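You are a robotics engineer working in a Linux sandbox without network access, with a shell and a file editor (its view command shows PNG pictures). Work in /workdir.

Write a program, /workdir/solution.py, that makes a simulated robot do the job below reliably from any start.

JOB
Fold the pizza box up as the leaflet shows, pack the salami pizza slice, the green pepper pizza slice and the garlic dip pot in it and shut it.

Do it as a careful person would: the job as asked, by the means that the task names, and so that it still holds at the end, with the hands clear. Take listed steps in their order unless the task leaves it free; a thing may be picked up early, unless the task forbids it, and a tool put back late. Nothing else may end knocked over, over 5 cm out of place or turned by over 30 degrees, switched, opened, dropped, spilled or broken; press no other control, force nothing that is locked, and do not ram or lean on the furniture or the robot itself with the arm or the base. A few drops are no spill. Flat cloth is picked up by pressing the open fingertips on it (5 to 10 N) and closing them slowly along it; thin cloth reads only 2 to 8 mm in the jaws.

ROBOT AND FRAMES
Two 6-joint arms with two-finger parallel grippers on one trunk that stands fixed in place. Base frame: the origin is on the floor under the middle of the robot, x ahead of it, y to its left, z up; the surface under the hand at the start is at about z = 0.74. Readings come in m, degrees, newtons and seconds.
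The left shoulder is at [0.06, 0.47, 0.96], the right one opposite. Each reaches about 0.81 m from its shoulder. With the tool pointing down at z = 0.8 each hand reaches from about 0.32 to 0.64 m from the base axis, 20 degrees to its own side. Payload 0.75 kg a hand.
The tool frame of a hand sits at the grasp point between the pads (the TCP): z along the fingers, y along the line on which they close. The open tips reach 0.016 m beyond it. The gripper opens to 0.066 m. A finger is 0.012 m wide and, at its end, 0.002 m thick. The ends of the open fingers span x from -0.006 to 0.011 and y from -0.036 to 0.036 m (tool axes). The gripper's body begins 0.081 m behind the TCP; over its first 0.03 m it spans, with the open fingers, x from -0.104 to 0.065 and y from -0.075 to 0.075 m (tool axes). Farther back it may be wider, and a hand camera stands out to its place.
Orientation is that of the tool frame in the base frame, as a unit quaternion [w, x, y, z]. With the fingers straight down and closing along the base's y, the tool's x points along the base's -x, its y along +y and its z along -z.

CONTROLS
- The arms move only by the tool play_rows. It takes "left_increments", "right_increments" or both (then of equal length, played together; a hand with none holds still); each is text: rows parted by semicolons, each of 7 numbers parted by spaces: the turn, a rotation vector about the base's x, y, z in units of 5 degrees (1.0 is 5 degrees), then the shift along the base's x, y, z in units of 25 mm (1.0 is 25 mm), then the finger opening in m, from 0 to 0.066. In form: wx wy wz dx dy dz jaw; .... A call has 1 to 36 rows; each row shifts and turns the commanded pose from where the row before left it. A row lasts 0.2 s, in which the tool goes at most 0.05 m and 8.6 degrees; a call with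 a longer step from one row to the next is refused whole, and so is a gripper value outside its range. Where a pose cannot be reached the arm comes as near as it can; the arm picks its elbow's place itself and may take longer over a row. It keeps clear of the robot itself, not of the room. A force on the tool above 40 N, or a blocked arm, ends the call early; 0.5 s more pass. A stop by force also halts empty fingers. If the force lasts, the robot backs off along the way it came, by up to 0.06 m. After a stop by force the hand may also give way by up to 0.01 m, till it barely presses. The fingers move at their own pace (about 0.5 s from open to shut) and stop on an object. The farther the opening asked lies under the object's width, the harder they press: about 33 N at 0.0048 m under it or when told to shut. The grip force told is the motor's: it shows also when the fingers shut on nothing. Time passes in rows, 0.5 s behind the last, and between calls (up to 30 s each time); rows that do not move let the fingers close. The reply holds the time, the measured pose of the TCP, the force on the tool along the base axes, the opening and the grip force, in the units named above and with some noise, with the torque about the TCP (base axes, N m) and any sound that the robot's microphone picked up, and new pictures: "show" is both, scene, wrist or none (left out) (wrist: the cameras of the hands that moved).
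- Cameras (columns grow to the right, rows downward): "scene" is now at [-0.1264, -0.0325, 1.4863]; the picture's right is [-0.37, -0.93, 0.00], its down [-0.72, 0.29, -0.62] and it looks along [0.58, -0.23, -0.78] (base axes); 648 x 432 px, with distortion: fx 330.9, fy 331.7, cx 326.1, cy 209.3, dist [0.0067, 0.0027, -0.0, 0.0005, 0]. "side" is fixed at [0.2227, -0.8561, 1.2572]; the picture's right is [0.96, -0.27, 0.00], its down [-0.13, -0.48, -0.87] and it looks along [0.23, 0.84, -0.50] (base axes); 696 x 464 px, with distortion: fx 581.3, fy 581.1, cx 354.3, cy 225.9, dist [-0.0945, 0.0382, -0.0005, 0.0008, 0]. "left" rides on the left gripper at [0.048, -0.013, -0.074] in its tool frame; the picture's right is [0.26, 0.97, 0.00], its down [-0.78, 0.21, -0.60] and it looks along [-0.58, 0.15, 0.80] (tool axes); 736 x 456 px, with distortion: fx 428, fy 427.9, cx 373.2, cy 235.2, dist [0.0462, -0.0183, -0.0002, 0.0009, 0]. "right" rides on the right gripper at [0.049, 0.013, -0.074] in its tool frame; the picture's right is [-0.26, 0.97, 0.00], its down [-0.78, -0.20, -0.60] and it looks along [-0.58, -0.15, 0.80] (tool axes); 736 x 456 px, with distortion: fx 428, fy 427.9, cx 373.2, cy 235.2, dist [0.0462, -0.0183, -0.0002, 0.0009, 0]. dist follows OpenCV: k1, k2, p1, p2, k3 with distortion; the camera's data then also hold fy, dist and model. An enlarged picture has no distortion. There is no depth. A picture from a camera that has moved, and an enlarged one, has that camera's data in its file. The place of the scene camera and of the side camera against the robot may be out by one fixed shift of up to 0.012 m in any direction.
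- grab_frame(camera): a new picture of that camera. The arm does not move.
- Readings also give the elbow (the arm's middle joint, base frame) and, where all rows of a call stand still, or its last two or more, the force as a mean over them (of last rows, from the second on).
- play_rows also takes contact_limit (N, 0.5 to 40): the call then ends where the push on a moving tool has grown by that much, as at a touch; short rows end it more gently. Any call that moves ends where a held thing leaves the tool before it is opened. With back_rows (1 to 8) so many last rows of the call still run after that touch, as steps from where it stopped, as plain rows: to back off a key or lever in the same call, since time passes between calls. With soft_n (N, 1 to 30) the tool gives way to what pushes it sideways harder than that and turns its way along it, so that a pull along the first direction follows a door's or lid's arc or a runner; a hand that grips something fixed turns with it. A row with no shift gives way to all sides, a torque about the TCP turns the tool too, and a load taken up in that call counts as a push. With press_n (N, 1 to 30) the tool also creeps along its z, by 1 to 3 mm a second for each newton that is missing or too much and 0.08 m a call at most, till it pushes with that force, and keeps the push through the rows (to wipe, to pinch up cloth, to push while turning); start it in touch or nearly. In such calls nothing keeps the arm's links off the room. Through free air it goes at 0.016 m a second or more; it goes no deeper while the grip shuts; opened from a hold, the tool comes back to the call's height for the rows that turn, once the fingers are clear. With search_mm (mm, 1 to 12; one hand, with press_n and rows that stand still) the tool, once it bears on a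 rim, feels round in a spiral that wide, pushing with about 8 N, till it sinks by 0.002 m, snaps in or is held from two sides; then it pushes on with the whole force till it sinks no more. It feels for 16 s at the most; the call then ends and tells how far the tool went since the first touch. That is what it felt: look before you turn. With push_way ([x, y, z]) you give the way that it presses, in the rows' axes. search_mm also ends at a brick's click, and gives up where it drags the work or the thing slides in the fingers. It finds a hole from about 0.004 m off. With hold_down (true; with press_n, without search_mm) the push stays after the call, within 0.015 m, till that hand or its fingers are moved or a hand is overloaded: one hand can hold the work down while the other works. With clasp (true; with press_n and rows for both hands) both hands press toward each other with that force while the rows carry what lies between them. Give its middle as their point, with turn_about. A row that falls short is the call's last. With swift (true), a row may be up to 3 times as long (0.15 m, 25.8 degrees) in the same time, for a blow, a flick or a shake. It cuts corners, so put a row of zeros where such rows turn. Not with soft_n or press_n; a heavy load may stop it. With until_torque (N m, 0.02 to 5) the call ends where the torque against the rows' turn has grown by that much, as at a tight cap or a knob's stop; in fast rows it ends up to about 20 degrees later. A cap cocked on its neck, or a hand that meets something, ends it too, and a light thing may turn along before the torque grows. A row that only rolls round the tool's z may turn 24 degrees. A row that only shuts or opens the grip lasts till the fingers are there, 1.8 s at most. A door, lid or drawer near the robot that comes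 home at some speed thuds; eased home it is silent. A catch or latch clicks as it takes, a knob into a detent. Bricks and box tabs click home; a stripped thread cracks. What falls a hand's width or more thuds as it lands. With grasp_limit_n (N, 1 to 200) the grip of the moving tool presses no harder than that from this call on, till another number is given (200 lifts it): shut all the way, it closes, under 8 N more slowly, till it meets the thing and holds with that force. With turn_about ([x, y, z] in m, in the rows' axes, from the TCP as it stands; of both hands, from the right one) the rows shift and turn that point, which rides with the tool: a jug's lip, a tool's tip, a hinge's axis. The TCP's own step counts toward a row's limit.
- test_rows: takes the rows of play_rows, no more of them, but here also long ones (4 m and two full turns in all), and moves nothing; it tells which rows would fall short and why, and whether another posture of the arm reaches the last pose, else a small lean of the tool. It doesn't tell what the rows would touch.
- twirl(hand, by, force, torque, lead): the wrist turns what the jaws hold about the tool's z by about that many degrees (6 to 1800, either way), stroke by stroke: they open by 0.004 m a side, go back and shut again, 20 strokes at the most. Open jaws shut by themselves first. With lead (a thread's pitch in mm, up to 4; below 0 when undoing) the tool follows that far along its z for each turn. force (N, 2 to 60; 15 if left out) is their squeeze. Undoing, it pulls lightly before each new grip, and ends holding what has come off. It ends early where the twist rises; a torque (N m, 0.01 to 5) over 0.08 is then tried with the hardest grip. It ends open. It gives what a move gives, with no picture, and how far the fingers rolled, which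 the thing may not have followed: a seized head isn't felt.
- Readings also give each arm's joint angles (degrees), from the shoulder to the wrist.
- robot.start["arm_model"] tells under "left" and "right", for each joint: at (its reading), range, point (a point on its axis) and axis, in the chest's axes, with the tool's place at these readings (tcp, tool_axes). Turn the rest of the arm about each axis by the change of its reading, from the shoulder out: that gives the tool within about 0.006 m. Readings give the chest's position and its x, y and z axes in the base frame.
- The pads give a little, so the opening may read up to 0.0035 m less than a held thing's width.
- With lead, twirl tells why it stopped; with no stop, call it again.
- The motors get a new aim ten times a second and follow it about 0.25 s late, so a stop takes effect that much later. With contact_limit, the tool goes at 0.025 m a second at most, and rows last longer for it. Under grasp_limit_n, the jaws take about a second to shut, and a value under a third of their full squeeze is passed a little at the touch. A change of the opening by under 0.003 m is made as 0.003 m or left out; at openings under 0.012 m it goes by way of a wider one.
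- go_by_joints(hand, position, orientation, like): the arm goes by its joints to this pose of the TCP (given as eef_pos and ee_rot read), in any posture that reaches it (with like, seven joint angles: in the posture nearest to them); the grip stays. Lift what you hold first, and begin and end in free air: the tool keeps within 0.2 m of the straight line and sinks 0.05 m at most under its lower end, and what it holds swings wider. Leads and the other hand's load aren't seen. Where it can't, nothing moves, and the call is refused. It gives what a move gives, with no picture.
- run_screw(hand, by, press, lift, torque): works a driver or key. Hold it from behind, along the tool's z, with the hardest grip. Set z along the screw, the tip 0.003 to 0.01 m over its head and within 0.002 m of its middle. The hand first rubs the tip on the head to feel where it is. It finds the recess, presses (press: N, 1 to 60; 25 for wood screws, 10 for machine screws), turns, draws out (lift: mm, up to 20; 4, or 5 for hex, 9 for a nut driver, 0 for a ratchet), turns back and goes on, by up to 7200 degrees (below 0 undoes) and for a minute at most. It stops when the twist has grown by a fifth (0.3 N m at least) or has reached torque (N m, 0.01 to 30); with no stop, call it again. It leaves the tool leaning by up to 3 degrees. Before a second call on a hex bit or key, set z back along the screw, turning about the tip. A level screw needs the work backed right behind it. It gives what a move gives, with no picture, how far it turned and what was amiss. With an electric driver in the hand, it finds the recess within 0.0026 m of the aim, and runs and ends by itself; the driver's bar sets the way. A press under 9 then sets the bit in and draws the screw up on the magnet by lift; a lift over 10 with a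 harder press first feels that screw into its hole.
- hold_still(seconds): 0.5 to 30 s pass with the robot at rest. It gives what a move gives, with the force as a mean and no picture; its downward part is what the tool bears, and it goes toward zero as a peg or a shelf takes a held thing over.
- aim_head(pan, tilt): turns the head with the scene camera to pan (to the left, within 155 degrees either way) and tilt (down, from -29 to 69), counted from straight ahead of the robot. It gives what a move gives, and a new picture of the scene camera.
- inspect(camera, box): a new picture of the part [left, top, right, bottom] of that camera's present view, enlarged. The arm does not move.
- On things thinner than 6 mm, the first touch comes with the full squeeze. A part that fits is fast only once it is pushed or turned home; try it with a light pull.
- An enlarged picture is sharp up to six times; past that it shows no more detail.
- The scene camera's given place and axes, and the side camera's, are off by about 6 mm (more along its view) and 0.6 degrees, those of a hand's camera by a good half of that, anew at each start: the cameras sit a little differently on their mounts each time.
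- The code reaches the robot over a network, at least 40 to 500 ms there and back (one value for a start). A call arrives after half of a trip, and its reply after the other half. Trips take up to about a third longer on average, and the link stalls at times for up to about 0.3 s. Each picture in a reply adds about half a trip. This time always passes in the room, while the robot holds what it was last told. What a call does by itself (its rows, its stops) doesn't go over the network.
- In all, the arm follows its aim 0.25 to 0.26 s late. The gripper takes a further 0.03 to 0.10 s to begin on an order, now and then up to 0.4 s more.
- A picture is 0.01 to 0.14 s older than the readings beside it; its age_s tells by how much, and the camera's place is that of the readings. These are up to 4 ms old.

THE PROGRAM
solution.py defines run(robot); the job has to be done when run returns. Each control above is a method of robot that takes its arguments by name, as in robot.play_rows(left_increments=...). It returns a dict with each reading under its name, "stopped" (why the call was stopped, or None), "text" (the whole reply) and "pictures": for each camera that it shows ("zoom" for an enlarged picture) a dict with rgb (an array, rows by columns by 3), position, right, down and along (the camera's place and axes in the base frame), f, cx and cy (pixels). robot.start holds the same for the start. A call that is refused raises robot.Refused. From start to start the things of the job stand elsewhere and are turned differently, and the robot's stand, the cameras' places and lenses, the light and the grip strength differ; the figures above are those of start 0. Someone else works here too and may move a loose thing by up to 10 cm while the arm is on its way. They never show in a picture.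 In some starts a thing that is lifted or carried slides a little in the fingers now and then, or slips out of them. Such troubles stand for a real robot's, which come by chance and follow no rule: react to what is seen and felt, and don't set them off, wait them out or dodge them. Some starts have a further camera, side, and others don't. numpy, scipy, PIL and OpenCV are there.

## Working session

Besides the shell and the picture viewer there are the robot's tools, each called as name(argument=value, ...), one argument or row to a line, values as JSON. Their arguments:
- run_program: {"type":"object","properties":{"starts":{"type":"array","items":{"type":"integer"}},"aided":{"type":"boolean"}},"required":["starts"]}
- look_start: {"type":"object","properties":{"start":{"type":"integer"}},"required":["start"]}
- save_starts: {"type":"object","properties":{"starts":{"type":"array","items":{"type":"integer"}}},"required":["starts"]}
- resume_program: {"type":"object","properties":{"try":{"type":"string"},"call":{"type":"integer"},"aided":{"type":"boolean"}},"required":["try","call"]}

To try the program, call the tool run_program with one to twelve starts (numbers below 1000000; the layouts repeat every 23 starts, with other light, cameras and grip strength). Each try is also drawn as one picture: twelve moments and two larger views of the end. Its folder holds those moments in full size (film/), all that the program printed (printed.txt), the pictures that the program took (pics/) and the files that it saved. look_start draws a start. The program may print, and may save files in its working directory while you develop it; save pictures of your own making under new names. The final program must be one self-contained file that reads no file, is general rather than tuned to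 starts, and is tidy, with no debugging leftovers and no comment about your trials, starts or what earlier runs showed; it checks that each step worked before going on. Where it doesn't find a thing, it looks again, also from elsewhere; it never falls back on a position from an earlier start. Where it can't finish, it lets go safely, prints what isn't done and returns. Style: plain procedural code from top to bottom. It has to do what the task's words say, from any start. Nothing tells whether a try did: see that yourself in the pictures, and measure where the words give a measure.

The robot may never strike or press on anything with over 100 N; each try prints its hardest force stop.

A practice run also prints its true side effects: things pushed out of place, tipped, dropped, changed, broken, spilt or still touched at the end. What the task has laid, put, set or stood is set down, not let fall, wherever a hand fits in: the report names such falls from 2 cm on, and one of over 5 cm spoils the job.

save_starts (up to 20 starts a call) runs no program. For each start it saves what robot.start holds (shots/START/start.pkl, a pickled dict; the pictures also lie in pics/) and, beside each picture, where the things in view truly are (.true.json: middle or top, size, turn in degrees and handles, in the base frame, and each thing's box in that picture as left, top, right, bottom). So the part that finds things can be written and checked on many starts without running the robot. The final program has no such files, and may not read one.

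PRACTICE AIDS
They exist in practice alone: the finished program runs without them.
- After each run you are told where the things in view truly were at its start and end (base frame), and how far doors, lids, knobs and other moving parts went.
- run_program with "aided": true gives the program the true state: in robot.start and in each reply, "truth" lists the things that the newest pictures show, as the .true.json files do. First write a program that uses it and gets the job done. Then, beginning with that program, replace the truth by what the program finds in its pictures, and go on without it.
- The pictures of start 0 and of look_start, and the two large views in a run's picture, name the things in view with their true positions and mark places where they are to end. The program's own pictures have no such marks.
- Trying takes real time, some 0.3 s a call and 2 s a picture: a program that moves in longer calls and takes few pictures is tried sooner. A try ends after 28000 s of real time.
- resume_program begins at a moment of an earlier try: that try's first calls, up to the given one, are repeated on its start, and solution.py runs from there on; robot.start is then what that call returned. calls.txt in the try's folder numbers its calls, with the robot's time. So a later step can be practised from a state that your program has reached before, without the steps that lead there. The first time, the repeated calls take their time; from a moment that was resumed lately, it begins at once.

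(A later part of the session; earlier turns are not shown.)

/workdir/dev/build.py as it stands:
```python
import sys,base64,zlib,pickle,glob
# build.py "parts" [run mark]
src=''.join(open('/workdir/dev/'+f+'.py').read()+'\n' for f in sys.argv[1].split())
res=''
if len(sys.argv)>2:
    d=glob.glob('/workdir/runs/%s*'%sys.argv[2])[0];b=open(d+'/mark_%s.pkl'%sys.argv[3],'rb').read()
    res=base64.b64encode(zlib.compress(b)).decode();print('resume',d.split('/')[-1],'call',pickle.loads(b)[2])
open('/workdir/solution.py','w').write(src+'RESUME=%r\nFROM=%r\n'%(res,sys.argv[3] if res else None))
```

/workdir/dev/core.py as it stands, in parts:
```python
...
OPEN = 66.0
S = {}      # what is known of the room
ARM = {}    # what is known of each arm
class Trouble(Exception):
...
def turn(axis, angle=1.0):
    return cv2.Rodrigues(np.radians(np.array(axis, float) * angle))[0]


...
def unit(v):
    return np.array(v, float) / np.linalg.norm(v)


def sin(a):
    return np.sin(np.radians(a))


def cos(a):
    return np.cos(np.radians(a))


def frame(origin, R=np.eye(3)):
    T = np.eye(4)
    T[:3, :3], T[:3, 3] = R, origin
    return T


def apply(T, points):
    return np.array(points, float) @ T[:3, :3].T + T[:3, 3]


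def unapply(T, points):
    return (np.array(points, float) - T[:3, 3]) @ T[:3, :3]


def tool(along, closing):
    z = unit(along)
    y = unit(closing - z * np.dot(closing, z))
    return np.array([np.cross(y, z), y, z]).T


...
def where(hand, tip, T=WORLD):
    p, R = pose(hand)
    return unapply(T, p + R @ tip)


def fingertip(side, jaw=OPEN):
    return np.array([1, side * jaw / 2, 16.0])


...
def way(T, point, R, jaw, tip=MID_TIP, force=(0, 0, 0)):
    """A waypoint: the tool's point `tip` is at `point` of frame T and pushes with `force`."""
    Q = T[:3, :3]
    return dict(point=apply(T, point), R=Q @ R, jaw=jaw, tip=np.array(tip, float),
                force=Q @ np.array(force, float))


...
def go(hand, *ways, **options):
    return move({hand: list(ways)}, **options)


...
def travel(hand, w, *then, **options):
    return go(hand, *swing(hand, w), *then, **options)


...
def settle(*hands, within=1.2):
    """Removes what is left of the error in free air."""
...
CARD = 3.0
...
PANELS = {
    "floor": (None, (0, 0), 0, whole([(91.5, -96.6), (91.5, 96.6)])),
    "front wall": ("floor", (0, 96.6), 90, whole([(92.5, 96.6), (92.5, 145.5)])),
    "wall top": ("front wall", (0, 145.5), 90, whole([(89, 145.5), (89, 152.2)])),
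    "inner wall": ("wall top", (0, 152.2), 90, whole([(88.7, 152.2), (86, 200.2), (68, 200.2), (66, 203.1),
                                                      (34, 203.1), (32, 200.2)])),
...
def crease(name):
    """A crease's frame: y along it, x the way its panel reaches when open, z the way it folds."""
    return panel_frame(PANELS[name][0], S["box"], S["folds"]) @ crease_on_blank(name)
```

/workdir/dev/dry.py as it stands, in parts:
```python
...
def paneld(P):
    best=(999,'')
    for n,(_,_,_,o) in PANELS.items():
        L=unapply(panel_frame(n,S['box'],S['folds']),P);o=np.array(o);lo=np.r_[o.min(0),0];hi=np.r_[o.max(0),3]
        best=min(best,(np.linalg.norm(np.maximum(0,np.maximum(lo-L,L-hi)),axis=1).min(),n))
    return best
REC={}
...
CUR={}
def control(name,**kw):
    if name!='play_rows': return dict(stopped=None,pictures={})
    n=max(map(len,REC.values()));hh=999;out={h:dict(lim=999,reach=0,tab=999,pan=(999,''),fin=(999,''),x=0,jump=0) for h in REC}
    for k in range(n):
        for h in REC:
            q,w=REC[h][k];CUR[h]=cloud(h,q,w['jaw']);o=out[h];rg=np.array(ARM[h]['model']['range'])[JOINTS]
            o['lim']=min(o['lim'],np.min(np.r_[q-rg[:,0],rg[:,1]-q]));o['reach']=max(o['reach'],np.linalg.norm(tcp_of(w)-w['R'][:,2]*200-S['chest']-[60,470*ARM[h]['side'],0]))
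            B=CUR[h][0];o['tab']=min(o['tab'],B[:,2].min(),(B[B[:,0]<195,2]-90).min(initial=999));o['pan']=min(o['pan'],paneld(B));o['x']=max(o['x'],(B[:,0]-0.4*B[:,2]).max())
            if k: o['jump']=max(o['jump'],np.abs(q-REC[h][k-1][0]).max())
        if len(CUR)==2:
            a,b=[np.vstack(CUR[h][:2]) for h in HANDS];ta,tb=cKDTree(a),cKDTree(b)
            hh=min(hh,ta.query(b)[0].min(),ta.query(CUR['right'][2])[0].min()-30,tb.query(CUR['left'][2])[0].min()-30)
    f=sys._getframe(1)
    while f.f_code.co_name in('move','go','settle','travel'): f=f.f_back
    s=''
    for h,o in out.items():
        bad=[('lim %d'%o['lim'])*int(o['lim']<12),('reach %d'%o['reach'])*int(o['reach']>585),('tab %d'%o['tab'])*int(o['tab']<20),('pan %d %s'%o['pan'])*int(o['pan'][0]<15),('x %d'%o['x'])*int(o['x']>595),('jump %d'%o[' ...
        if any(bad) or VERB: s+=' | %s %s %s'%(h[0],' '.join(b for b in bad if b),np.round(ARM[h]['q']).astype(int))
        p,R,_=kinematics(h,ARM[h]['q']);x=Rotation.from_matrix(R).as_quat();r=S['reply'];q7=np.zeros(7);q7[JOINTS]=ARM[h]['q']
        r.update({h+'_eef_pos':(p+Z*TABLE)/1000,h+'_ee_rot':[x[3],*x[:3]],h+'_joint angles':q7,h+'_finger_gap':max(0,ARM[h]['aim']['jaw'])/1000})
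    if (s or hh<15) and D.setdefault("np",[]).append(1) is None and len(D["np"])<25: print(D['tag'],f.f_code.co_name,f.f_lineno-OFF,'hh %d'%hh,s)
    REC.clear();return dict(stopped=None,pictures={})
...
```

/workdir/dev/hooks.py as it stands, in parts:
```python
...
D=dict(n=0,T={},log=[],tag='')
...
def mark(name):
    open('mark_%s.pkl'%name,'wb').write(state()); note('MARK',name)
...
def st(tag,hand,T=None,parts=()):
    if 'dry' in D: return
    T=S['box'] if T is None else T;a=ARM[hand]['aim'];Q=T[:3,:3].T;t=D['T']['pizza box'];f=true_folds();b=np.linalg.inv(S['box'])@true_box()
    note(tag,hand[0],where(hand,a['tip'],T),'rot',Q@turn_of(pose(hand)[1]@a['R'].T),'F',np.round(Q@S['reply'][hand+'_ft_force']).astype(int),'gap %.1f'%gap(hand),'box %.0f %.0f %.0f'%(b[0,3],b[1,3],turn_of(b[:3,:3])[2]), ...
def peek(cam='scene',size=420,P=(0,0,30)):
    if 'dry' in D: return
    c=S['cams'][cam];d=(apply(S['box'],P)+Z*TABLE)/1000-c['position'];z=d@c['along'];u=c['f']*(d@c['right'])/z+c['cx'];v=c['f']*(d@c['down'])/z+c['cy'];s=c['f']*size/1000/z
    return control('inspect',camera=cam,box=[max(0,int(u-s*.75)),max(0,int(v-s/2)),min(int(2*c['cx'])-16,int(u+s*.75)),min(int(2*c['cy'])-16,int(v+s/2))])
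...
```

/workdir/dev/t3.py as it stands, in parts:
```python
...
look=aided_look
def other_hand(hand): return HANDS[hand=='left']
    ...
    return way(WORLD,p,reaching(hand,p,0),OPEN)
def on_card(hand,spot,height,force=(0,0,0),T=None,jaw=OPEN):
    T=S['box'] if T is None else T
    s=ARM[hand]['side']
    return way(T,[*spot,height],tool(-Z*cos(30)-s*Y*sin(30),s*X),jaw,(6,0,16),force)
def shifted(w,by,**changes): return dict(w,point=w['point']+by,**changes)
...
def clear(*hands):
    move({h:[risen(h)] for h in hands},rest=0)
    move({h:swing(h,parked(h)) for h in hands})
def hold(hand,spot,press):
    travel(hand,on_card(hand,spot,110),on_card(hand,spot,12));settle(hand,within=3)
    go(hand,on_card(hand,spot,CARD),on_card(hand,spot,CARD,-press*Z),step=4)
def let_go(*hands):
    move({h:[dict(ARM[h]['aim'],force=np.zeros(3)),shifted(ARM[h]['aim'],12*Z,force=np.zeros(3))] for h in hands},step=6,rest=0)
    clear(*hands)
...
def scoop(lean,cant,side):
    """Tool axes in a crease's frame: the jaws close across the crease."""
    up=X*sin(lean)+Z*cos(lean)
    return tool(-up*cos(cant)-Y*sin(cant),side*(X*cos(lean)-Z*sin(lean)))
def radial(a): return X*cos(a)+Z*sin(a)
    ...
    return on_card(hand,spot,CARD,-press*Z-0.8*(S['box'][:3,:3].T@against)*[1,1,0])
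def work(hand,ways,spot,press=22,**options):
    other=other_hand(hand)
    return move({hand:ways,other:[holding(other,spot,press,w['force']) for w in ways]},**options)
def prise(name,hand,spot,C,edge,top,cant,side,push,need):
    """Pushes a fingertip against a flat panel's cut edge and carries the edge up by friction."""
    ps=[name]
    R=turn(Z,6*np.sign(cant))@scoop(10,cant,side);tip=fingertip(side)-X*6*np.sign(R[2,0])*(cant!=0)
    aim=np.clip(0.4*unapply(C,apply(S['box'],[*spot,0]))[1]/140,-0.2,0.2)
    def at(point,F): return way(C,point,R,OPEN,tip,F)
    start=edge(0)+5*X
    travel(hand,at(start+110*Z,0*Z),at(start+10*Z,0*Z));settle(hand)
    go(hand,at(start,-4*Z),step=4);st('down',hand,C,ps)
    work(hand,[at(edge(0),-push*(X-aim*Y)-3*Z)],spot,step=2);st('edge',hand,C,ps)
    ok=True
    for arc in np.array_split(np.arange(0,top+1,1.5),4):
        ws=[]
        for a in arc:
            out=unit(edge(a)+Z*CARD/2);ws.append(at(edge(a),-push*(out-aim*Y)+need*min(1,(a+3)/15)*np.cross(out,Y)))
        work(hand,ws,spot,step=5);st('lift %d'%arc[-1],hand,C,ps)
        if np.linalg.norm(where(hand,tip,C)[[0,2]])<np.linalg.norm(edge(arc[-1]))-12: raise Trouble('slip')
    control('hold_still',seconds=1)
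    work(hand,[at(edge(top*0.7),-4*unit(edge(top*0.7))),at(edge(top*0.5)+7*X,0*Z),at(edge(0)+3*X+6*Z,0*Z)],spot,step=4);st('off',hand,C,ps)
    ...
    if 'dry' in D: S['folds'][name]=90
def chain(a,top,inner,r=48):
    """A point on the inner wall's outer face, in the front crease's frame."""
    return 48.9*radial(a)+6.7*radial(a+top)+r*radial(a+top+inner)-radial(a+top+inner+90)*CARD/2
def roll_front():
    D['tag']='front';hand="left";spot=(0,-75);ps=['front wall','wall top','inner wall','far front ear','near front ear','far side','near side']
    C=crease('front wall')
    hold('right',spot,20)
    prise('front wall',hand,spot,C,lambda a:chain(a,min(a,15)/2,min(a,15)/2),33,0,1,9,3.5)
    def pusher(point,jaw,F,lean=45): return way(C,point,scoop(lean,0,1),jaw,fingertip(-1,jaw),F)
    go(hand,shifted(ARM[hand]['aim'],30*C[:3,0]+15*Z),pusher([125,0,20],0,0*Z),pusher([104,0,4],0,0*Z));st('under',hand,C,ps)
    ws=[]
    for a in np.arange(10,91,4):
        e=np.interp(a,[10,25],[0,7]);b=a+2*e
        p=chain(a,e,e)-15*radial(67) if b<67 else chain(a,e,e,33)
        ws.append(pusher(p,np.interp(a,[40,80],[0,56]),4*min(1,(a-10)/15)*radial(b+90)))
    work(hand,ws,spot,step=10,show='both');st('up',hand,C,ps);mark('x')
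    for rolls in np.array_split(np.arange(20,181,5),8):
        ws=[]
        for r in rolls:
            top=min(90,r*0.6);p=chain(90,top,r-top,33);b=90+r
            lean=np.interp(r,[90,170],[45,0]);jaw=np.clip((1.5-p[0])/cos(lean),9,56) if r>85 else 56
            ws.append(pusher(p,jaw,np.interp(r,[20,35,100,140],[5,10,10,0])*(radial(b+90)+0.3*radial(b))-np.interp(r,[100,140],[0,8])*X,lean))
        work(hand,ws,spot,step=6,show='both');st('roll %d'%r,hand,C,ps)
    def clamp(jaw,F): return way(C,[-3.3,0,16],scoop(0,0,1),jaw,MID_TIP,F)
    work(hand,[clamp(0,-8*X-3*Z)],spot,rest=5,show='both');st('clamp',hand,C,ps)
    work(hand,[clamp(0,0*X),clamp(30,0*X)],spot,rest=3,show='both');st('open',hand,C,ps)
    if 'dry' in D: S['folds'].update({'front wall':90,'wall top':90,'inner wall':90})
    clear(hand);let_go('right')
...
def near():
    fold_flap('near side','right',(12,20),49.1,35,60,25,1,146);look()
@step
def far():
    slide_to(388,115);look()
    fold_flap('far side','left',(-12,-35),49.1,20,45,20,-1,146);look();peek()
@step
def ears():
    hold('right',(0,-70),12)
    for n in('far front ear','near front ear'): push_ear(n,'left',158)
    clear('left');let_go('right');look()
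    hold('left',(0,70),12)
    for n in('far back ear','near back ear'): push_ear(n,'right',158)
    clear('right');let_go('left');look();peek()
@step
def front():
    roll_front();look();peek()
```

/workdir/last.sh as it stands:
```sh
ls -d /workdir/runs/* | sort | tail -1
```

```bash
cd /workdir/dev; python3 - <<'E'
s=open('t3.py').read()
a=s.index('def prise');b=s.index('def chain')
new='''def angle_of(p): return np.degrees(np.arctan2(p[2],p[0]))%360 if p[0]<0 else np.degrees(np.arctan2(p[2],p[0]))
def follow(hand,spot,at,C,angles,calls,tag,ps,extra=0,again=0,step=6):
    """Carries a panel round its crease; what the hand falls behind is added to its push."""
    for arc in np.array_split(angles,calls)+[angles[-1:]]*again:
        work(hand,[at(a,extra) for a in arc],spot,step=step);st('%s %d %+.1f'%(tag,arc[-1],extra),hand,C,ps)
        aim=ARM[hand]['aim'];want,got=unapply(C,aim['point']),where(hand,aim['tip'],C)
        lag=(want-got)@radial(angle_of(got)+90)
        if (want-got)@radial(angle_of(got))>14: raise Trouble('slip')
        if arc[-1]==angles[-1] and abs(lag)<1.5: break
        extra=np.clip(extra+0.25*lag,-5,7)
    return extra
def prise(name,hand,spot,C,edge,top,cant,side,push,need):
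    """Pushes a fingertip against a flat panel's cut edge and carries the edge up by friction."""
    ps=[name]
    R=turn(Z,6*np.sign(cant))@scoop(10,cant,side);tip=fingertip(side)-X*6*np.sign(R[2,0])*(cant!=0)
    aim=np.clip(0.4*unapply(C,apply(S['box'],[*spot,0]))[1]/140,-0.2,0.2)
    def at(point,F): return way(C,point,R,OPEN,tip,F)
    start=edge(0)+5*X
    travel(hand,at(start+110*Z,0*Z),at(start+10*Z,0*Z));settle(hand)
    go(hand,at(start,-4*Z),step=4);st('down',hand,C,ps)
    work(hand,[at(edge(0),-push*(X-aim*Y)-3*Z)],spot,step=2);st('edge',hand,C,ps)
    def lifted(a,extra):
        out=unit(edge(a)+Z*CARD/2);return at(edge(a),-push*(out-aim*Y)+(need*min(1,(a+3)/15)+extra)*np.cross(out,Y))
    extra=follow(hand,spot,lifted,C,np.arange(0,top+1,1.5),4,'lift',ps)
    control('hold_still',seconds=1)
    work(hand,[at(edge(top*0.7),-4*unit(edge(top*0.7))),at(edge(top*0.5)+7*X,0*Z),at(edge(0)+3*X+6*Z,0*Z)],spot,step=4);st('off',hand,C,ps)
def fold_flap(name,hand,spot,length,lift_at,sweep_at,cant,side,top,push=14,need=7):
    D['tag']=name;ps=[name]
    other=other_hand(hand)
    hold(other,spot,22)
    prise(name,hand,spot,crease(name)@frame([0,lift_at,0]),lambda a:radial(a)*length-radial(a+90)*CARD/2,39,cant,side,push,need)
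    C=crease(name)@frame([0,sweep_at,0]);R=scoop(10,cant,side)
    def under(a,F=0,off=0):
        p=radial(a)*length-radial(80)*13 if a<80 else radial(a)*(length-13)
        jaw=np.interp(a,[30,70],[OPEN,30])
        return way(C,p-radial(a+90)*(CARD/2+off),R,jaw,fingertip(side,jaw),F*radial(a+90))
    go(hand,way(C,[length+4,0,4],R,OPEN,fingertip(side)))
    work(hand,[under(a,need*min(1.2,(a-20)/15)) for a in np.arange(21,80,3.)],spot,step=8);st('sweep',hand,C,ps)
    follow(hand,spot,lambda a,extra:under(a,need+extra),C,np.linspace(81,top,20),3,'over',ps,again=3,step=8)
    control('hold_still',seconds=4);st('held',hand,C,ps)
    work(hand,[under(a,0,min(5,(top-a)/8)) for a in np.linspace(top-5,80,10)],spot,step=10);st('back',hand,C,ps)
    if 'dry' in D: S['folds'][name]=86
    clear(hand);let_go(other);st('end',hand,C,ps)
def finger(side,jaw):
    return np.array([[1+x*(6+d/3),side*(jaw/2+y),16-d] for d in range(0,50,2) for x in(-1,1) for y in(0.035*d,2+0.4*d)])
def push_ear(name,hand,over):
    D['tag']=name;ps=[name,PANELS[name][0]]
    C=crease(name);up=np.sign(C[2,1])*Y;jaw=40
    R=C[:3,:3].T@on_card(hand,(0,0),0)['R'];side=-np.sign(R[2,1]);tip=fingertip(side,jaw)
    shape=(finger(side,jaw)-tip)@R.T;shape=shape[shape@up<38]
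    def at(a,height=0,off=0,F=0):
        n=radial(a+90)
        return way(C,radial(a)*42-n*((shape@n).max()+CARD/2+off)+up*(height-16),R,jaw,tip,F*n)
    travel(hand,at(0,100,15),at(0,0,15));settle(hand,within=2)
    for arc in np.array_split(np.linspace(0,over,24),4):
        go(hand,*[at(a,F=2) for a in arc],step=8,show='both' if arc[-1]==over else 'none');st('push %d'%arc[-1],hand,C,ps)
    control('hold_still',seconds=3);st('held',hand,C,ps)
    go(hand,*[at(a,off=3) for a in np.linspace(over-15,75,6)],at(75,100,5),step=12);st('free',hand,C,ps)
    if 'dry' in D: S['folds'][name]=90
'''
s=s[:a]+new+s[b:]
s=s.replace("25,1,146)","25,1,142)").replace("20,-1,146)","20,-1,142)").replace("158)","150)")
s=s.replace('''@step
def front():
    roll_front();look();peek()''','''@step
def front():
    if min(S['folds'][n] for n in PANELS if 'ear' in n.split())<60: return
    roll_front();look();peek()''')
open('t3.py','w').write(s)
E
python3 build.py "core hooks t3 main"; python3 dry.py | cut -c1-200 | head -40
```

```text
front work 52 hh 123  | l tab 19 [ 16  24 122  71  46 -42]
```

run_program(
  starts=[15],
  aided=true,
)

```text
start 15: the program ran to its end; ended at 413 s after 157 calls; force stops 0; side effects: none; picture: runs/017_start15/film.png
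truly, at the start (base frame, m): pizza box middle [0.431, 0.124, 0.741], turned 178.0 degrees; salami pizza slice middle [0.611, -0.359, 0.762], turned 92.0 degrees; pizza box inside top [0.431, 0.122, 0.743], turned 178.0 degrees; green pepper pizza slice middle [0.526, -0.368, 0.762], turned 101.0 degrees; garlic dip pot middle [0.439, -0.378, 0.763], turned -83.0 degrees; pizza board middle [0.526, -0.368, 0.746], turned -83.0 degrees; pizza box right back ear middle [0.311, 0.007, 0.741], turned to 0.0 degrees (shut 90.0, open 0.0); pizza box right side middle [0.315, 0.127, 0.741], turned to 0.0 degrees (shut 90.0, open 0.0); pizza box back wall middle [0.427, 0.003, 0.741], turned to -0.0 degrees (shut 90.0, open 0.0); pizza box lid flap middle [0.421, -0.225, 0.741], turned to 0.0 degrees (shut 90.0, open 0.0); pizza box right lid wing middle [0.318, -0.114, 0.741], turned to 0.0 degrees (shut 90.0, open 0.0); pizza box lid middle [0.424, -0.113, 0.741], turned to 0.0 degrees (shut 90.0, open 0.0); pizza box right front ear middle [0.319, 0.25, 0.741], turned to -0.0 degrees (shut 90.0, open 0.0); pizza box left back ear middle [0.543, 0.0, 0.741], turned to 0.0 degrees (shut 90.0, open 0.0); pizza box left side middle [0.547, 0.12, 0.741], turned to 0.0 degrees (shut 90.0, open 0.0); pizza box front wall middle [0.435, 0.245, 0.741], turned to -0.0 degrees (shut 90.0, open 0.0)
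truly, at the end (base frame, m): pizza box middle [0.387, 0.112, 0.742], turned 178.0 degrees; salami pizza slice middle [0.611, -0.359, 0.762], turned 92.0 degrees; pizza box inside top [0.387, 0.111, 0.743], turned 178.0 degrees; green pepper pizza slice middle [0.526, -0.368, 0.762], turned 101.0 degrees; garlic dip pot middle [0.439, -0.378, 0.763], turned -83.0 degrees; pizza box inner wall middle [0.393, 0.289, 0.743], turned to -1.5 degrees (shut 90.0, open 0.0); pizza box right front ear middle [0.322, 0.218, 0.77], turned to 69.4 degrees (shut 90.0, open 0.0); pizza box wall top middle [0.392, 0.262, 0.742], turned to 2.4 degrees (shut 90.0, open 0.0); pizza box lid flap middle [0.376, -0.236, 0.742], turned to 0.0 degrees (shut 90.0, open 0.0); pizza box front wall middle [0.391, 0.234, 0.742], turned to 0.4 degrees (shut 90.0, open 0.0); pizza board middle [0.526, -0.368, 0.746], turned -83.0 degrees; pizza box left front ear middle [0.464, 0.216, 0.772], turned to 64.2 degrees (shut 90.0, open 0.0); pizza box right side middle [0.292, 0.116, 0.766], turned to 80.2 degrees (shut 90.0, open 0.0); pizza box right lid wing middle [0.273, -0.124, 0.742], turned to 0.0 degrees (shut 90.0, open 0.0); pizza box lid middle [0.38, -0.125, 0.741], turned to 0.0 degrees (shut 90.0, open 0.0); pizza box left lid wing middle [0.486, -0.131, 0.742], turned to 0.0 degrees (shut 90.0, open 0.0)
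truly, parts that move: pizza box right back ear turns from 90 (shut) to 0 (open) degrees: 0 at the start, -16.1 to 156.1 on the way, 90 at the end; pizza box right side turns from 90 (shut) to 0 (open) degrees: 0 at the start, 0 to 142 on the way, 80.2 at the end; pizza box back wall turns from 90 (shut) to 0 (open) degrees: -0 at the start, -0 to 0.2 on the way, -0 at the end; pizza box lid flap turns from 90 (shut) to 0 (open) degrees: 0 at the start, 0 to 0 on the way, 0 at the end; pizza box right lid wing turns from 90 (shut) to 0 (open) degrees: 0 at the start, 0 to 0 on the way, 0 at the end; pizza box lid turns from 90 (shut) to 0 (open) degrees: 0 at the start, 0 to 0.1 on the way, 0 at the end; pizza box right front ear turns from 90 (shut) to 0 (open) degrees: -0 at the start, -16.2 to 149.4 on the way, 69.4 at the end; pizza box left back ear turns from 90 (shut) to 0 (open) degrees: 0 at the start, -7.9 to 165.2 on the way, 96.4 at the end
```

```bash
cd /workdir; d=$(sh last.sh); cat $d/log.txt | sed 's/rot \[[^]]*\] //; s/  */ /g' | cut -c1-150 | head -110
```

```text
0 MARK begin
2 MARK near
8 down r [54.1 0.6 -1.1] F [ 3 7 11] gap 66.0 box 1 -2 -0 0.0
9 edge r [46.4 1.4 -0.7] F [18 9 10] gap 66.0 box 1 -2 -0 -0.0
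10 lift 9 +0.0 r [46.6 1.1 2.3] F [14 3 -8] gap 66.0 box 1 -2 -0 3.4
11 lift 19 +0.9 r [45.8 1.3 8.1] F [ 11 -9 -10] gap 66.0 box 1 -2 -0 10.1
12 lift 30 +2.6 r [43.2 1.4 17.9] F [15 -2 -6] gap 66.0 box 1 -2 -0 22.1
13 lift 39 +3.8 r [-48. 28.3 49.2] F [4 6 2] gap 66.0 box 1 -2 -0 35.5
15 off r [46.4 1. 5.7] F [ 5 13 5] gap 66.0 box 1 -2 -0 5.1
17 sweep r [ 2.3 0.5 37.3] F [12 8 2] gap 31.6 box 1 -2 -0 84.1
18 over 100 +0.0 r [-11.1 0.7 36.4] F [12 9 4] gap 31.3 box 1 -2 -0 106.9
19 over 122 -1.4 r [-21.7 0.8 31.6] F [8 8 6] gap 31.0 box 1 -2 -0 126.5
20 over 142 -2.1 r [-27.9 0. 26.2] F [11 12 13] gap 31.3 box 1 -2 -0 139.8
21 over 142 -1.6 r [-28.4 0.1 25.8] F [10 11 12] gap 31.3 box 1 -2 -0 141.1
22 held r [-29. 0.1 25.2] F [ 8 8 11] gap 31.3 box 1 -2 -0 142.0
23 back r [12.5 1.1 30.5] F [ -5 -13 -6] gap 30.4 box 1 -2 -0 83.3
28 end r [ 19.6 497.9 194.9] F [-5 -1 0] gap 65.7 box 1 -2 -0 83.3
29 MARK far
34 slid l [ 3.1 35. 5.1] F [4 0 4] gap 65.4 box -29 -7 1 
34 slid r [ 4.9 -238.7 5.3] F [2 0 2] gap 66.0 box -29 -7 1 
43 down l [54.2 -0.5 -2.4] F [-4 3 7] gap 65.7 box 1 2 0 0.0
44 edge l [49.5 -0.6 -1.6] F [28 -6 -1] gap 66.0 box 1 2 0 0.0
45 lift 9 +0.0 l [48.6 -0.6 7.2] F [26 -3 -7] gap 66.0 box 1 2 0 10.5
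46 lift 19 -0.3 l [45.9 -0.2 17.3] F [27 -5 -4] gap 66.0 box 1 2 0 22.9
47 lift 30 -0.9 l [42.6 -0.2 24.3] F [23 -2 -2] gap 66.0 box 1 2 0 31.9
48 lift 39 -1.2 l [39. 0.1 29.4] F [21 -1 1] gap 66.0 box 1 2 0 39.4
50 off l [50.4 -1.2 4.7] F [ 2 -2 3] gap 66.0 box 1 2 0 19.2
52 sweep l [ 7.5 1.1 34. ] F [19 -5 -4] gap 31.6 box 1 2 0 81.3
53 over 100 +0.0 l [-7.8 1.2 33.6] F [16 -4 -3] gap 31.6 box 1 2 0 107.3
54 over 122 -0.8 l [-18.7 1.4 29. ] F [16 -6 -3] gap 31.6 box 1 2 0 127.3
55 over 142 -1.2 l [-23.1 1.7 26.7] F [14 -4 1] gap 31.6 box 1 2 0 135.3
56 over 142 +0.2 l [-23.6 1.7 26.5] F [10 -3 0] gap 31.9 box 1 2 0 135.9
57 over 142 +1.4 l [-24.3 1.8 25.8] F [16 -6 2] gap 31.9 box 1 2 0 137.4
58 over 142 +2.4 l [-24.6 1.8 25.7] F [12 -2 3] gap 31.9 box 1 2 0 138.0
59 held l [-24.9 1.9 25.7] F [11 -2 2] gap 32.2 box 1 2 0 138.4
60 back l [11.9 -1.4 34.9] F [-12 4 3] gap 30.7 box 1 2 0 81.8
65 end l [-191.5 266.7 196.8] F [ 5 -2 1] gap 66.0 box 1 2 0 81.8
67 MARK ears
72 push 32 l [35.9 15.1 20.6] F [ -1 5 -10] gap 40.3 box 1 1 0 37.6 82.0
73 push 71 l [17.4 14.5 39.1] F [-1 4 -9] gap 40.0 box 1 1 0 76.3 82.0
74 push 110 l [-11.9 13.7 41.3] F [ 4 -3 8] gap 40.0 box 1 1 0 115.6 80.2
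75 push 150 l [-31.3 13.6 26.9] F [ 5 -2 9] gap 40.0 box 1 2 0 146.2 76.1
76 held l [-31.9 14.2 26.4] F [ 5 -2 6] gap 40.0 box 1 2 0 146.8 75.8
77 free l [ 19.1 -85.4 38.8] F [-1 5 0] gap 40.0 box 1 2 0 84.8 75.8
80 push 32 l [ 37. -15.8 21.3] F [ 2 3 -7] gap 40.3 box 1 2 0 36.3 83.2
81 push 71 l [ 19. -15.8 38.8] F [ 4 4 -6] gap 40.3 box 1 2 0 73.7 83.2
82 push 110 l [ -8.9 -17. 40.4] F [ 5 4 -6] gap 40.0 box 1 2 0 113.9 82.3
83 push 150 l [-31.5 -18.1 26. ] F [-1 1 3] gap 40.0 box 1 2 0 148.7 75.0
84 held l [-31.2 -18.3 25.7] F [-1 -1 2] gap 40.0 box 1 2 0 149.4 74.8
85 free l [21.1 86.4 39.3] F [ 1 -7 -2] gap 40.0 box 1 2 0 86.4 74.7
101 push 32 r [ 43.6 -21.5 10.9] F [ -4 -2 -11] gap 40.9 box -7 -10 -1 6.5 82.2
102 push 71 r [ 15.1 -27.8 44.6] F [7 0 5] gap 40.0 box -9 -10 -2 92.9 82.2
103 push 110 r [-11.6 -24.3 45.9] F [13 1 12] gap 40.0 box -9 -10 -2 133.9 80.1
104 push 150 r [-33.6 -24.3 26.9] F [14 1 13] gap 40.0 box -9 -10 -2 165.2 70.5
105 held r [-34. -24.2 26.8] F [11 0 11] gap 40.0 box -9 -10 -2 165.2 70.4
106 free r [19.3 70.2 41.5] F [ 0 -5 -1] gap 40.0 box -9 -11 -2 96.2 70.2
111 push 32 r [46.8 24.1 19.9] F [ 9 -4 -6] gap 40.0 box -6 -11 -1 38.5 90.9
112 push 71 r [28.1 25.7 42.6] F [ 9 -3 -6] gap 40.0 box -6 -11 -1 73.0 90.9
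113 push 110 r [-0.4 27. 42.2] F [ 9 -6 -5] gap 40.0 box -6 -11 -1 107.3 91.0
114 push 150 r [-25.9 26.7 27.4] F [ 7 -5 -3] gap 40.0 box -6 -11 -1 155.5 91.0
115 held r [-26.5 26.8 27.5] F [ 6 -4 -2] gap 40.0 box -6 -11 -1 156.1 91.0
116 free r [ 33.2 -71.7 42.5] F [-7 6 5] gap 40.0 box -6 -11 -1 90.8 90.9
123 MARK front
131 down l [108. -0.8 -1.8] F [1 4 2] gap 65.4 box -10 -0 -1 0.0
132 edge l [102.9 1.1 -1.6] F [12 6 6] gap 66.0 box -10 -0 -1 0.0
133 lift 7 +0.0 l [100.5 0.8 20.2] F [11 3 -6] gap 66.0 box -10 -0 -1 6.0
134 lift 16 -0.4 l [90.9 0.8 42.6] F [10 2 -5] gap 66.0 box -10 -0 -1 12.2
135 lift 25 -1.3 l [68.9 5. 56.8] F [ 1 0 -5] gap 65.7 box -10 -0 -1 0.5
136 lift 33 -4.7 l [67.3 5.8 63.8] F [ 2 0 -6] gap 65.7 box -9 -0 -1 0.5
138 off l [105.9 0.5 5. ] F [ 0 -2 4] gap 65.7 box -10 -0 -1 0.5
139 under l [105.2 -1.2 4.9] F [1 6 4] gap 0.0 box -10 -0 -1 0.5 2.4 -1.5 64.1 69.4 73.8 81.8
140 up l [-13.1 1.5 88.5] F [4 7 4] gap 56.1 box -10 -0 -1 0.5 2.4 -1.5 64.1 69.4 73.8 81.8
140 MARK x
141 roll 40 l [-36.3 9.2 81.3] F [3 7 4] gap 56.1 box -10 1 -1 0.5 2.4 -1.5 64.1 69.4 73.8 81.8
142 roll 60 l [-40.4 10.3 66.3] F [3 6 3] gap 56.1 box -10 1 -1 0.5 2.4 -1.5 64.1 69.4 73.8 81.8
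143 roll 80 l [-40.2 9.5 51.4] F [3 5 5] gap 56.1 box -10 1 -1 0.5 2.4 -1.5 64.1 69.4 73.8 81.8
144 roll 100 l [-34.5 5.3 37.5] F [ 2 1 -6] gap 53.0 box -10 1 -1 0.5 2.4 -1.5 64.1 69.4 73.8 81.7
145 roll 120 l [-37.5 3.9 32. ] F [ 1 0 -6] gap 41.8 box -10 1 -1 0.5 2.4 -1.5 64.1 69.4 73.8 81.7
146 roll 140 l [-46.5 5.6 29.8] F [5 7 2] gap 31.0 box -10 1 -1 0.5 2.4 -1.5 64.1 69.4 73.8 81.7
147 roll 160 l [-38.1 6.1 22.2] F [6 7 2] gap 21.1 box -10 1 -1 0.5 2.4 -1.5 64.1 69.4 73.8 81.7
148 roll 180 l [-26.5 7.4 19.6] F [-1 1 -1] gap 10.2 box -10 1 -1 0.5 2.4 -1.5 64.1 69.4 73.8 81.7
149 clamp l [-21.6 7.2 19.1] F [-4 -5 -1] gap 0.0 box -10 1 -1 0.5 2.4 -1.5 64.1 69.4 73.8 81.7
150 open l [-5.7 -0.6 18. ] F [-4 -5 -2] gap 30.1 box -10 2 -1 0.5 2.4 -1.5 64.1 69.4 73.8 81.7
157 MARK end
157 END {'wall top': 2.4, 'inner wall': -1.5, 'far side': 73.8, 'near side': 80.2, 'far front ear': 64.2, 'near front ear': 69.4, 'far back ear': 96.4
```

```bash
cd /workdir; cat > tc.py <<'E'
import sys,pickle,glob,numpy as np
d=sorted(glob.glob('/workdir/runs/%s*'%sys.argv[1]))[0];L=pickle.load(open(d+'/log.pkl','rb'));a,b=int(sys.argv[2]),int(sys.argv[3])
names=sys.argv[4].split(',');last=None
for r in L:
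    if a<=r['n']<=b:
        T=r['T'];v=[T.get(n,{}).get('now',0) for n in names]+[round(c*1000) for c in T['pizza box']['centre']]+[T['pizza box']['yaw']]
        if last is None or np.abs(np.array(v)-last).max()>0.9: print(r['n'],'%.0f'%r['time'],r['name'][:5],''.join(k[0] for k in r['kw'] if 'incr' in k),*v);last=np.array(v)
E
python3 tc.py 017 76 140 "left side,right side,left front ear,right front ear,left back ear,right back ear,front wall,wall top,inner wall"; ls runs/017*/ | head -40 | tr '\n' ' '
```

```text
76 204 hold_  75.8 83.2 146.8 -3.7 -1.1 -3.6 -0.0 0.0 -0.0 404 122 741 -180.0
77 209 play_ l 75.8 83.2 84.8 -3.7 -1.1 -3.6 -0.0 0.0 -0.0 404 122 741 -180.0
80 216 play_ l 75.8 83.2 84.8 36.3 -1.1 -3.6 -0.0 0.0 -0.0 404 122 741 -180.0
81 218 play_ l 75.8 83.2 84.8 73.7 -1.1 -3.6 -0.0 0.0 -0.0 404 122 741 -180.0
82 220 play_ l 75.8 82.3 84.8 113.9 -1.1 -3.6 -0.0 0.0 -0.0 404 122 741 -180.0
83 223 play_ l 75.8 75.0 84.8 148.7 -1.1 -3.6 -0.0 0.0 -0.0 404 122 741 -180.0
85 231 play_ l 75.8 74.7 84.8 86.4 -1.1 -3.6 -0.0 0.0 -0.0 404 122 741 -180.0
88 238 play_ r 75.8 74.7 84.8 86.4 -1.1 -3.6 0.0 0.0 -0.0 404 122 742 -180.0
92 250 play_ l 76.9 77.0 70.9 72.1 -1.1 -3.6 0.0 0.0 -0.0 404 122 742 180.0
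93 252 play_ l 78.3 78.4 65.4 70.9 -1.1 -3.6 0.0 0.0 -0.0 404 122 742 180.0
94 253 play_ l 78.2 79.9 65.0 70.1 -1.1 -3.6 0.0 0.0 -0.0 404 122 742 -180.0
95 255 play_ l 79.6 80.0 65.7 69.4 -1.1 -3.6 0.0 0.0 -0.0 403 122 742 -180.0
96 257 play_ l 85.9 91.8 42.0 54.7 -1.1 -3.6 0.9 0.0 0.0 400 114 741 -180.0
97 263 play_ r 82.7 91.9 42.7 54.6 -1.1 -3.6 0.7 0.0 0.0 400 113 741 -180.0
101 270 play_ r 82.2 91.3 42.3 53.8 6.5 -3.6 0.7 0.0 0.0 397 112 741 179.0
102 272 play_ r 82.2 91.1 42.0 53.3 92.9 -3.6 0.7 0.0 0.0 395 112 741 178.0
103 275 play_ r 80.1 91.1 42.8 53.3 133.9 -3.6 0.7 0.0 0.0 395 112 741 178.0
104 277 play_ r 70.5 91.1 46.1 53.3 165.2 -3.6 0.7 0.0 0.0 395 112 741 178.0
106 285 play_ r 70.2 91.1 46.2 53.3 96.2 -3.6 0.7 0.0 0.0 395 111 741 178.0
111 296 play_ r 70.2 90.9 46.5 53.2 96.2 38.5 0.7 0.0 0.0 398 111 741 179.0
112 298 play_ r 70.2 90.9 46.5 53.1 96.2 73.0 0.7 0.0 0.0 398 111 742 179.0
113 301 play_ r 70.2 91.0 46.5 53.1 96.2 107.3 0.7 0.0 0.0 398 111 742 179.0
114 303 play_ r 70.2 91.0 46.5 53.1 96.2 155.5 0.7 0.0 0.0 398 111 741 179.0
116 312 play_ r 70.2 90.9 46.5 53.1 96.2 90.8 0.6 0.0 0.0 398 111 741 179.0
119 319 play_ l 70.2 83.4 59.5 65.0 96.2 90.8 0.6 0.0 0.0 398 111 742 179.0
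120 321 play_ l 70.2 83.3 63.8 69.1 96.2 90.8 0.6 0.0 0.0 398 111 742 179.0
124 332 play_ r 69.5 91.4 63.9 69.3 110.2 99.5 0.6 0.0 0.0 399 110 741 179.0
125 333 play_ r 73.8 84.2 64.1 69.3 119.8 95.1 0.0 0.0 0.0 394 105 741 178.0
126 334 play_ r 73.8 82.8 64.1 69.3 118.6 93.9 0.0 0.0 0.0 392 104 741 178.0
127 336 play_ r 73.8 82.0 64.1 69.4 118.4 93.8 -0.0 0.0 0.0 388 109 742 178.0
128 339 play_ r 73.8 81.9 64.1 69.4 120.2 92.6 0.0 0.0 0.0 388 110 741 178.0
130 344 play_ l 73.8 81.9 64.1 69.4 120.1 92.7 0.0 0.1 0.0 388 111 741 178.0
133 349 play_ lr 73.8 81.9 64.1 69.4 120.1 92.7 6.0 6.7 6.1 388 111 741 178.0
134 352 play_ lr 73.8 81.9 64.1 69.4 120.1 92.7 12.2 14.8 13.7 388 111 741 178.0
135 354 play_ lr 73.8 81.9 64.1 69.4 120.1 92.7 0.5 2.4 -1.5 388 111 741 178.0
136 356 play_ lr 73.8 81.8 64.1 69.4 120.2 92.5 0.5 2.4 -1.5 389 111 741 178.0
137 358 hold_  73.8 81.8 64.1 69.4 120.2 92.5 0.5 2.4 -1.5 388 111 741 178.0
calls.txt film film.png log.pkl log.txt mark_begin.pkl mark_ears.pkl mark_end.pkl mark_far.pkl mark_front.pkl mark_near.pkl mark_x.pkl p001_scene.jpg p002_scene.jpg p029_scene.jpg p038_scene.jpg p066_scene.jpg p067_zoom.jpg p075_left.jpg p075_scene.jpg p083_left.jpg p083_scene.jpg p091_scene.jpg p104_right.jpg p104_scene.jpg p114_right.jpg p114_scene.jpg p122_scene.jpg p123_zoom.jpg p140_left.jpg p140_right.jpg p140_scene.jpg p141_left.jpg p141_right.jpg p141_scene.jpg p142_left.jpg p142_right.jpg p142_scene.jpg p143_left.jpg p143_right.jpg 
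```

```bash
cd /workdir/dev; python3 - <<'E'
s=open('t3.py').read()
s=s.replace('''def on_card(hand,spot,height,force=(0,0,0),T=None,jaw=OPEN):
    T=S['box'] if T is None else T
    s=ARM[hand]['side']
    return way(T,[*spot,height],tool(-Z*cos(30)-s*Y*sin(30),s*X),jaw,(6,0,16),force)''','''def on_card(hand,spot,height,force=(0,0,0),T=None):
    T=S['box'] if T is None else T
    s=ARM[hand]['side'];lean,jaw=spot[2:] or (30,OPEN)
    return way(T,[*spot[:2],height],tool(-Z*cos(lean)-s*Y*sin(lean),s*X),jaw,(6,0,16),force)''')
s=s.replace("apply(S['box'],[*spot,0])","apply(S['box'],[*spot[:2],0])")
s=s.replace("def work(hand,ways,spot,press=22,","def work(hand,ways,spot,press=25,")
s=s.replace("hold(other,spot,22)","hold(other,spot,25)").replace("push=14,need=7","push=16,need=7")
s=s.replace("def prise(name,hand,spot,C,edge,top,cant,side,push,need):\n    \"\"\"Pushes a fingertip against a flat panel's cut edge and carries the edge up by friction.\"\"\"\n    ps=[name]","def prise(ps,hand,spot,C,length,top,cant,side,push,need,ramp=15):\n    \"\"\"Pushes a fingertip against a flat panel's cut edge and carries the edge up by friction.\"\"\"\n    edge=lambda a:radial(a)*length-radial(a+90)*CARD/2")
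s=s.replace("(a+3)/15","(a+3)/ramp")
s=s.replace("prise(name,hand,spot,crease(name)@frame([0,lift_at,0]),lambda a:radial(a)*length-radial(a+90)*CARD/2,39,","prise(ps,hand,spot,crease(name)@frame([0,lift_at,0]),length,36,")
s=s.replace("spot=(0,-75)","spot=(0,-35,40,0)").replace("hold('right',spot,20)","hold('right',spot,25)")
s=s.replace("prise('front wall',hand,spot,C,lambda a:chain(a,min(a,15)/2,min(a,15)/2),33,0,1,9,3.5)","prise(ps,hand,spot,crease('wall top'),54.7,52,0,1,16,6.5,30)")
s=s.replace("pusher([125,0,20],0,0*Z),pusher([104,0,4],0,0*Z)","pusher([125,0,20],0,0*Z),pusher([108,0,3],0,0*Z),pusher([96,0,3],0,0*Z)")
s=s.replace('''    for a in np.arange(10,91,4):
        e=np.interp(a,[10,25],[0,7]);b=a+2*e
        p=chain(a,e,e)-15*radial(67) if b<67 else chain(a,e,e,33)
        ws.append(pusher(p,np.interp(a,[40,80],[0,56]),4*min(1,(a-10)/15)*radial(b+90)))
    work(hand,ws,spot,step=10,show='both');st('up',hand,C,ps);mark('x')
    for rolls in np.array_split(np.arange(20,181,5),8):''','''    for arc in np.array_split(np.arange(2,91,4),3):
        ws=[]
        for a in arc:
            e=np.interp(a,[0,15],[0,7]);b=a+15+2*e
            p=chain(a,15+e,e)-15*radial(67) if b<67 else chain(a,15+e,e,33)
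            ws.append(pusher(p,np.interp(a,[40,80],[0,56]),4*min(1,a/15)*radial(b+90)))
        work(hand,ws,spot,step=10,show='both');st('up %d'%a,hand,C,ps)
    mark('x')
    for rolls in np.array_split(np.arange(35,181,5),8):''')
s=s.replace("top=min(90,r*0.6)","top=min(90,r*0.75)").replace("[20,35,100,140]","[30,45,100,140]")
s=s.replace("hold('right',(0,-70),12)","hold('right',(0,-30),15)").replace("hold('left',(0,70),12)","hold('left',(0,20),15)")
s=s.replace("        if (want-got)@radial(angle_of(got))>14: raise Trouble('slip')","        if abs(angle_of(got)-angle_of(want))>25 or np.hypot(*want[::2])-np.hypot(*got[::2])>14: raise Trouble('slip')")
open('t3.py','w').write(s)
s=open('dry.py').read()
s=s.replace("o['x']=max(","F=CUR[h][1];F=F[F[:,2]>25]\n            if f0 in('hold','let_go'): o['fin']=min(o['fin'],paneld(F))\n            o['x']=max(")
s=s.replace("    n=max(map(len,REC.values()));","    f=sys._getframe(1)\n    while f.f_code.co_name in('move','go','settle','travel'): f=f.f_back\n    f0=f.f_code.co_name\n    n=max(map(len,REC.values()));")
s=s.replace("('x %d'%o['x'])","('fin %d %s'%o['fin'])*int(o['fin'][0]<12),('x %d'%o['x'])")
open('dry.py','w').write(s)
E
python3 build.py "core hooks t3 main"; python3 dry.py | cut -c1-200 | head -40
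```

```text
far side hold 26 hh 221  | r lim 11 [ 54  58  57  25  43 -51]
far side hold 27 hh 256  | r lim 10 [ 54  59  56  26  42 -52]
far front ear push_ear 108 hh 2 
far front ear push_ear 110 hh 4 
near front ear push_ear 108 hh 2 
near front ear push_ear 110 hh 4 
near front ear let_go 29 hh 254  | r lim 10 [ 54  58  57  25  43 -51]
near front ear hold 27 hh 456  | l pan 14 far front ear [  35   35  108   54   30 -101]
far back ear push_ear 108 hh 10 
far back ear push_ear 108 hh 0 
far back ear push_ear 110 hh 3 
near back ear push_ear 108 hh 10 
near back ear push_ear 108 hh 0 
near back ear push_ear 110 hh 3 
near back ear let_go 29 hh 455  | l pan 14 far front ear [ 35  33 108  52  31 -98]
```

```bash
cd /workdir/dev; python3 - <<'E'
s=open('t3.py').read()
s=s.replace("R=C[:3,:3].T@on_card(hand,(0,0),0)['R'];","R=C[:3,:3].T@on_card(hand,(0,0),0)['R']@turn(Z,180);")
open('t3.py','w').write(s)
E
python3 build.py "core hooks t3 main"; python3 dry.py | cut -c1-200 | head -40;  sed -i 's/len(D\["np"\])<25/len(D["np"])<(400 if VERB else 25)/' dry.py; python3 dry.py -v | grep push_ear | cut -c1-150 | head -30
```

```text
far side hold 26 hh 221  | r lim 11 [ 54  58  57  25  43 -51]
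far side hold 27 hh 256  | r lim 10 [ 54  59  56  26  42 -52]
near front ear let_go 29 hh 254  | r lim 10 [ 54  58  57  25  43 -51]
near front ear hold 27 hh 456  | l pan 14 far front ear [  35   35  108   54   30 -101]
near back ear let_go 29 hh 455  | l pan 14 far front ear [ 35  33 108  52  31 -98]
far front ear push_ear 106 hh 108  | l  [ 15  38 100  45  43  71]
far front ear push_ear 108 hh 99  | l  [ 17  34 109  49  39  67]
far front ear push_ear 108 hh 81  | l  [ 20  32 112  52  37  67]
far front ear push_ear 108 hh 56  | l  [ 24  33 110  52  35  71]
far front ear push_ear 108 hh 37  | l  [ 26  35 105  50  36  76]
far front ear push_ear 110 hh 41  | l  [ 20  19 109  39  49  84]
near front ear push_ear 106 hh 93  | l  [ 25  21 140  79  28  41]
near front ear push_ear 108 hh 99  | l  [ 23  23 132  68  30  50]
near front ear push_ear 108 hh 80  | l  [ 24  25 127  64  30  57]
near front ear push_ear 108 hh 56  | l  [ 28  27 123  63  30  62]
near front ear push_ear 108 hh 37  | l  [ 33  27 123  65  28  65]
near front ear push_ear 110 hh 41  | l  [ 25   8 126  44  41  82]
far back ear push_ear 106 hh 99  | r  [ 39  55  65  33  45 109]
far back ear push_ear 108 hh 89  | r  [ 42  50  75  35  40 108]
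far back ear push_ear 108 hh 71  | r  [ 45  49  75  35  38 111]
far back ear push_ear 108 hh 47  | r  [ 48  52  69  32  40 116]
far back ear push_ear 108 hh 28  | r  [ 48  58  58  28  44 121]
far back ear push_ear 110 hh 32  | r  [ 44  40  72  28  50 119]
near back ear push_ear 106 hh 82  | r  [ 55  36 104  51  22 100]
near back ear push_ear 108 hh 89  | r  [ 51  39  98  45  26 104]
near back ear push_ear 108 hh 71  | r  [ 51  42  90  40  29 109]
near back ear push_ear 108 hh 47  | r  [ 53  46  83  35  32 116]
near back ear push_ear 108 hh 28  | r  [ 55  48  79  32  32 121]
near back ear push_ear 110 hh 32  | r  [ 52  30  90  29  39 122]
```

run_program(
  starts=[15],
  aided=true,
)

```text
start 15: the program ran to its end; ended at 37 s after 15 calls; force stops 0; side effects: pizza box is still touched; picture: runs/018_start15/film.png
truly, at the start (base frame, m): pizza box middle [0.431, 0.124, 0.741], turned 178.0 degrees; salami pizza slice middle [0.611, -0.359, 0.762], turned 92.0 degrees; pizza box inside top [0.431, 0.122, 0.743], turned 178.0 degrees; green pepper pizza slice middle [0.526, -0.368, 0.762], turned 101.0 degrees; garlic dip pot middle [0.439, -0.378, 0.763], turned -83.0 degrees; pizza board middle [0.526, -0.368, 0.746], turned -83.0 degrees; pizza box right back ear middle [0.311, 0.007, 0.741], turned to 0.0 degrees (shut 90.0, open 0.0); pizza box right side middle [0.315, 0.127, 0.741], turned to 0.0 degrees (shut 90.0, open 0.0); pizza box back wall middle [0.427, 0.003, 0.741], turned to -0.0 degrees (shut 90.0, open 0.0); pizza box lid flap middle [0.421, -0.225, 0.741], turned to 0.0 degrees (shut 90.0, open 0.0); pizza box right lid wing middle [0.318, -0.114, 0.741], turned to 0.0 degrees (shut 90.0, open 0.0); pizza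 box lid middle [0.424, -0.113, 0.741], turned to 0.0 degrees (shut 90.0, open 0.0); pizza box right front ear middle [0.319, 0.25, 0.741], turned to -0.0 degrees (shut 90.0, open 0.0); pizza box left back ear middle [0.543, 0.0, 0.741], turned to 0.0 degrees (shut 90.0, open 0.0); pizza box left side middle [0.547, 0.12, 0.741], turned to 0.0 degrees (shut 90.0, open 0.0); pizza box front wall middle [0.435, 0.245, 0.741], turned to -0.0 degrees (shut 90.0, open 0.0)
truly, at the end (base frame, m): pizza box middle [0.433, 0.122, 0.741], turned 178.0 degrees; salami pizza slice middle [0.611, -0.359, 0.762], turned 92.0 degrees; pizza box inside top [0.432, 0.121, 0.743], turned 178.0 degrees; green pepper pizza slice middle [0.526, -0.368, 0.762], turned 101.0 degrees; garlic dip pot middle [0.439, -0.378, 0.763], turned -83.0 degrees; pizza box back wall middle [0.429, 0.001, 0.742], turned to 0.0 degrees (shut 90.0, open 0.0); pizza box front wall middle [0.436, 0.244, 0.742], turned to 0.0 degrees (shut 90.0, open 0.0); pizza box left side middle [0.549, 0.119, 0.742], turned to 0.0 degrees (shut 90.0, open 0.0); pizza box right side middle [0.316, 0.125, 0.742], turned to 0.0 degrees (shut 90.0, open 0.0); pizza box right back ear middle [0.313, 0.005, 0.742], turned to 0.0 degrees (shut 90.0, open 0.0); pizza box wall top middle [0.436, 0.272, 0.742], turned to -0.0 degrees (shut 90.0, open 0.0); pizza box left front ear middle [0.552, 0.242, 0.742], turned to 0.0 degrees (shut 90.0, open 0.0); pizza box inner wall middle [0.437, 0.299, 0.742], turned to -0.0 degrees (shut 90.0, open 0.0); pizza box right front ear middle [0.32, 0.248, 0.742], turned to 0.0 degrees (shut 90.0, open 0.0); pizza box left back ear middle [0.545, -0.001, 0.742], turned to 0.0 degrees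 (shut 90.0, open 0.0); pizza box lid middle [0.426, -0.115, 0.742], turned to -0.0 degrees (shut 90.0, open 0.0)
truly, parts that move: pizza box right back ear turns from 90 (shut) to 0 (open) degrees: 0 at the start, 0 to 0 on the way, 0 at the end; pizza box right side turns from 90 (shut) to 0 (open) degrees: 0 at the start, 0 to 11 on the way, 0 at the end; pizza box back wall turns from 90 (shut) to 0 (open) degrees: -0 at the start, -0 to -0 on the way, 0 at the end; pizza box lid flap turns from 90 (shut) to 0 (open) degrees: 0 at the start, 0 to 0 on the way, 0 at the end; pizza box right lid wing turns from 90 (shut) to 0 (open) degrees: 0 at the start, 0 to 0 on the way, 0 at the end; pizza box lid turns from 90 (shut) to 0 (open) degrees: 0 at the start, 0 to 0 on the way, -0 at the end; pizza box right front ear turns from 90 (shut) to 0 (open) degrees: -0 at the start, -0 to -0 on the way, 0 at the end; pizza box left back ear turns from 90 (shut) to 0 (open) degrees: 0 at the start, 0 to 0 on the way, 0 at the end
```

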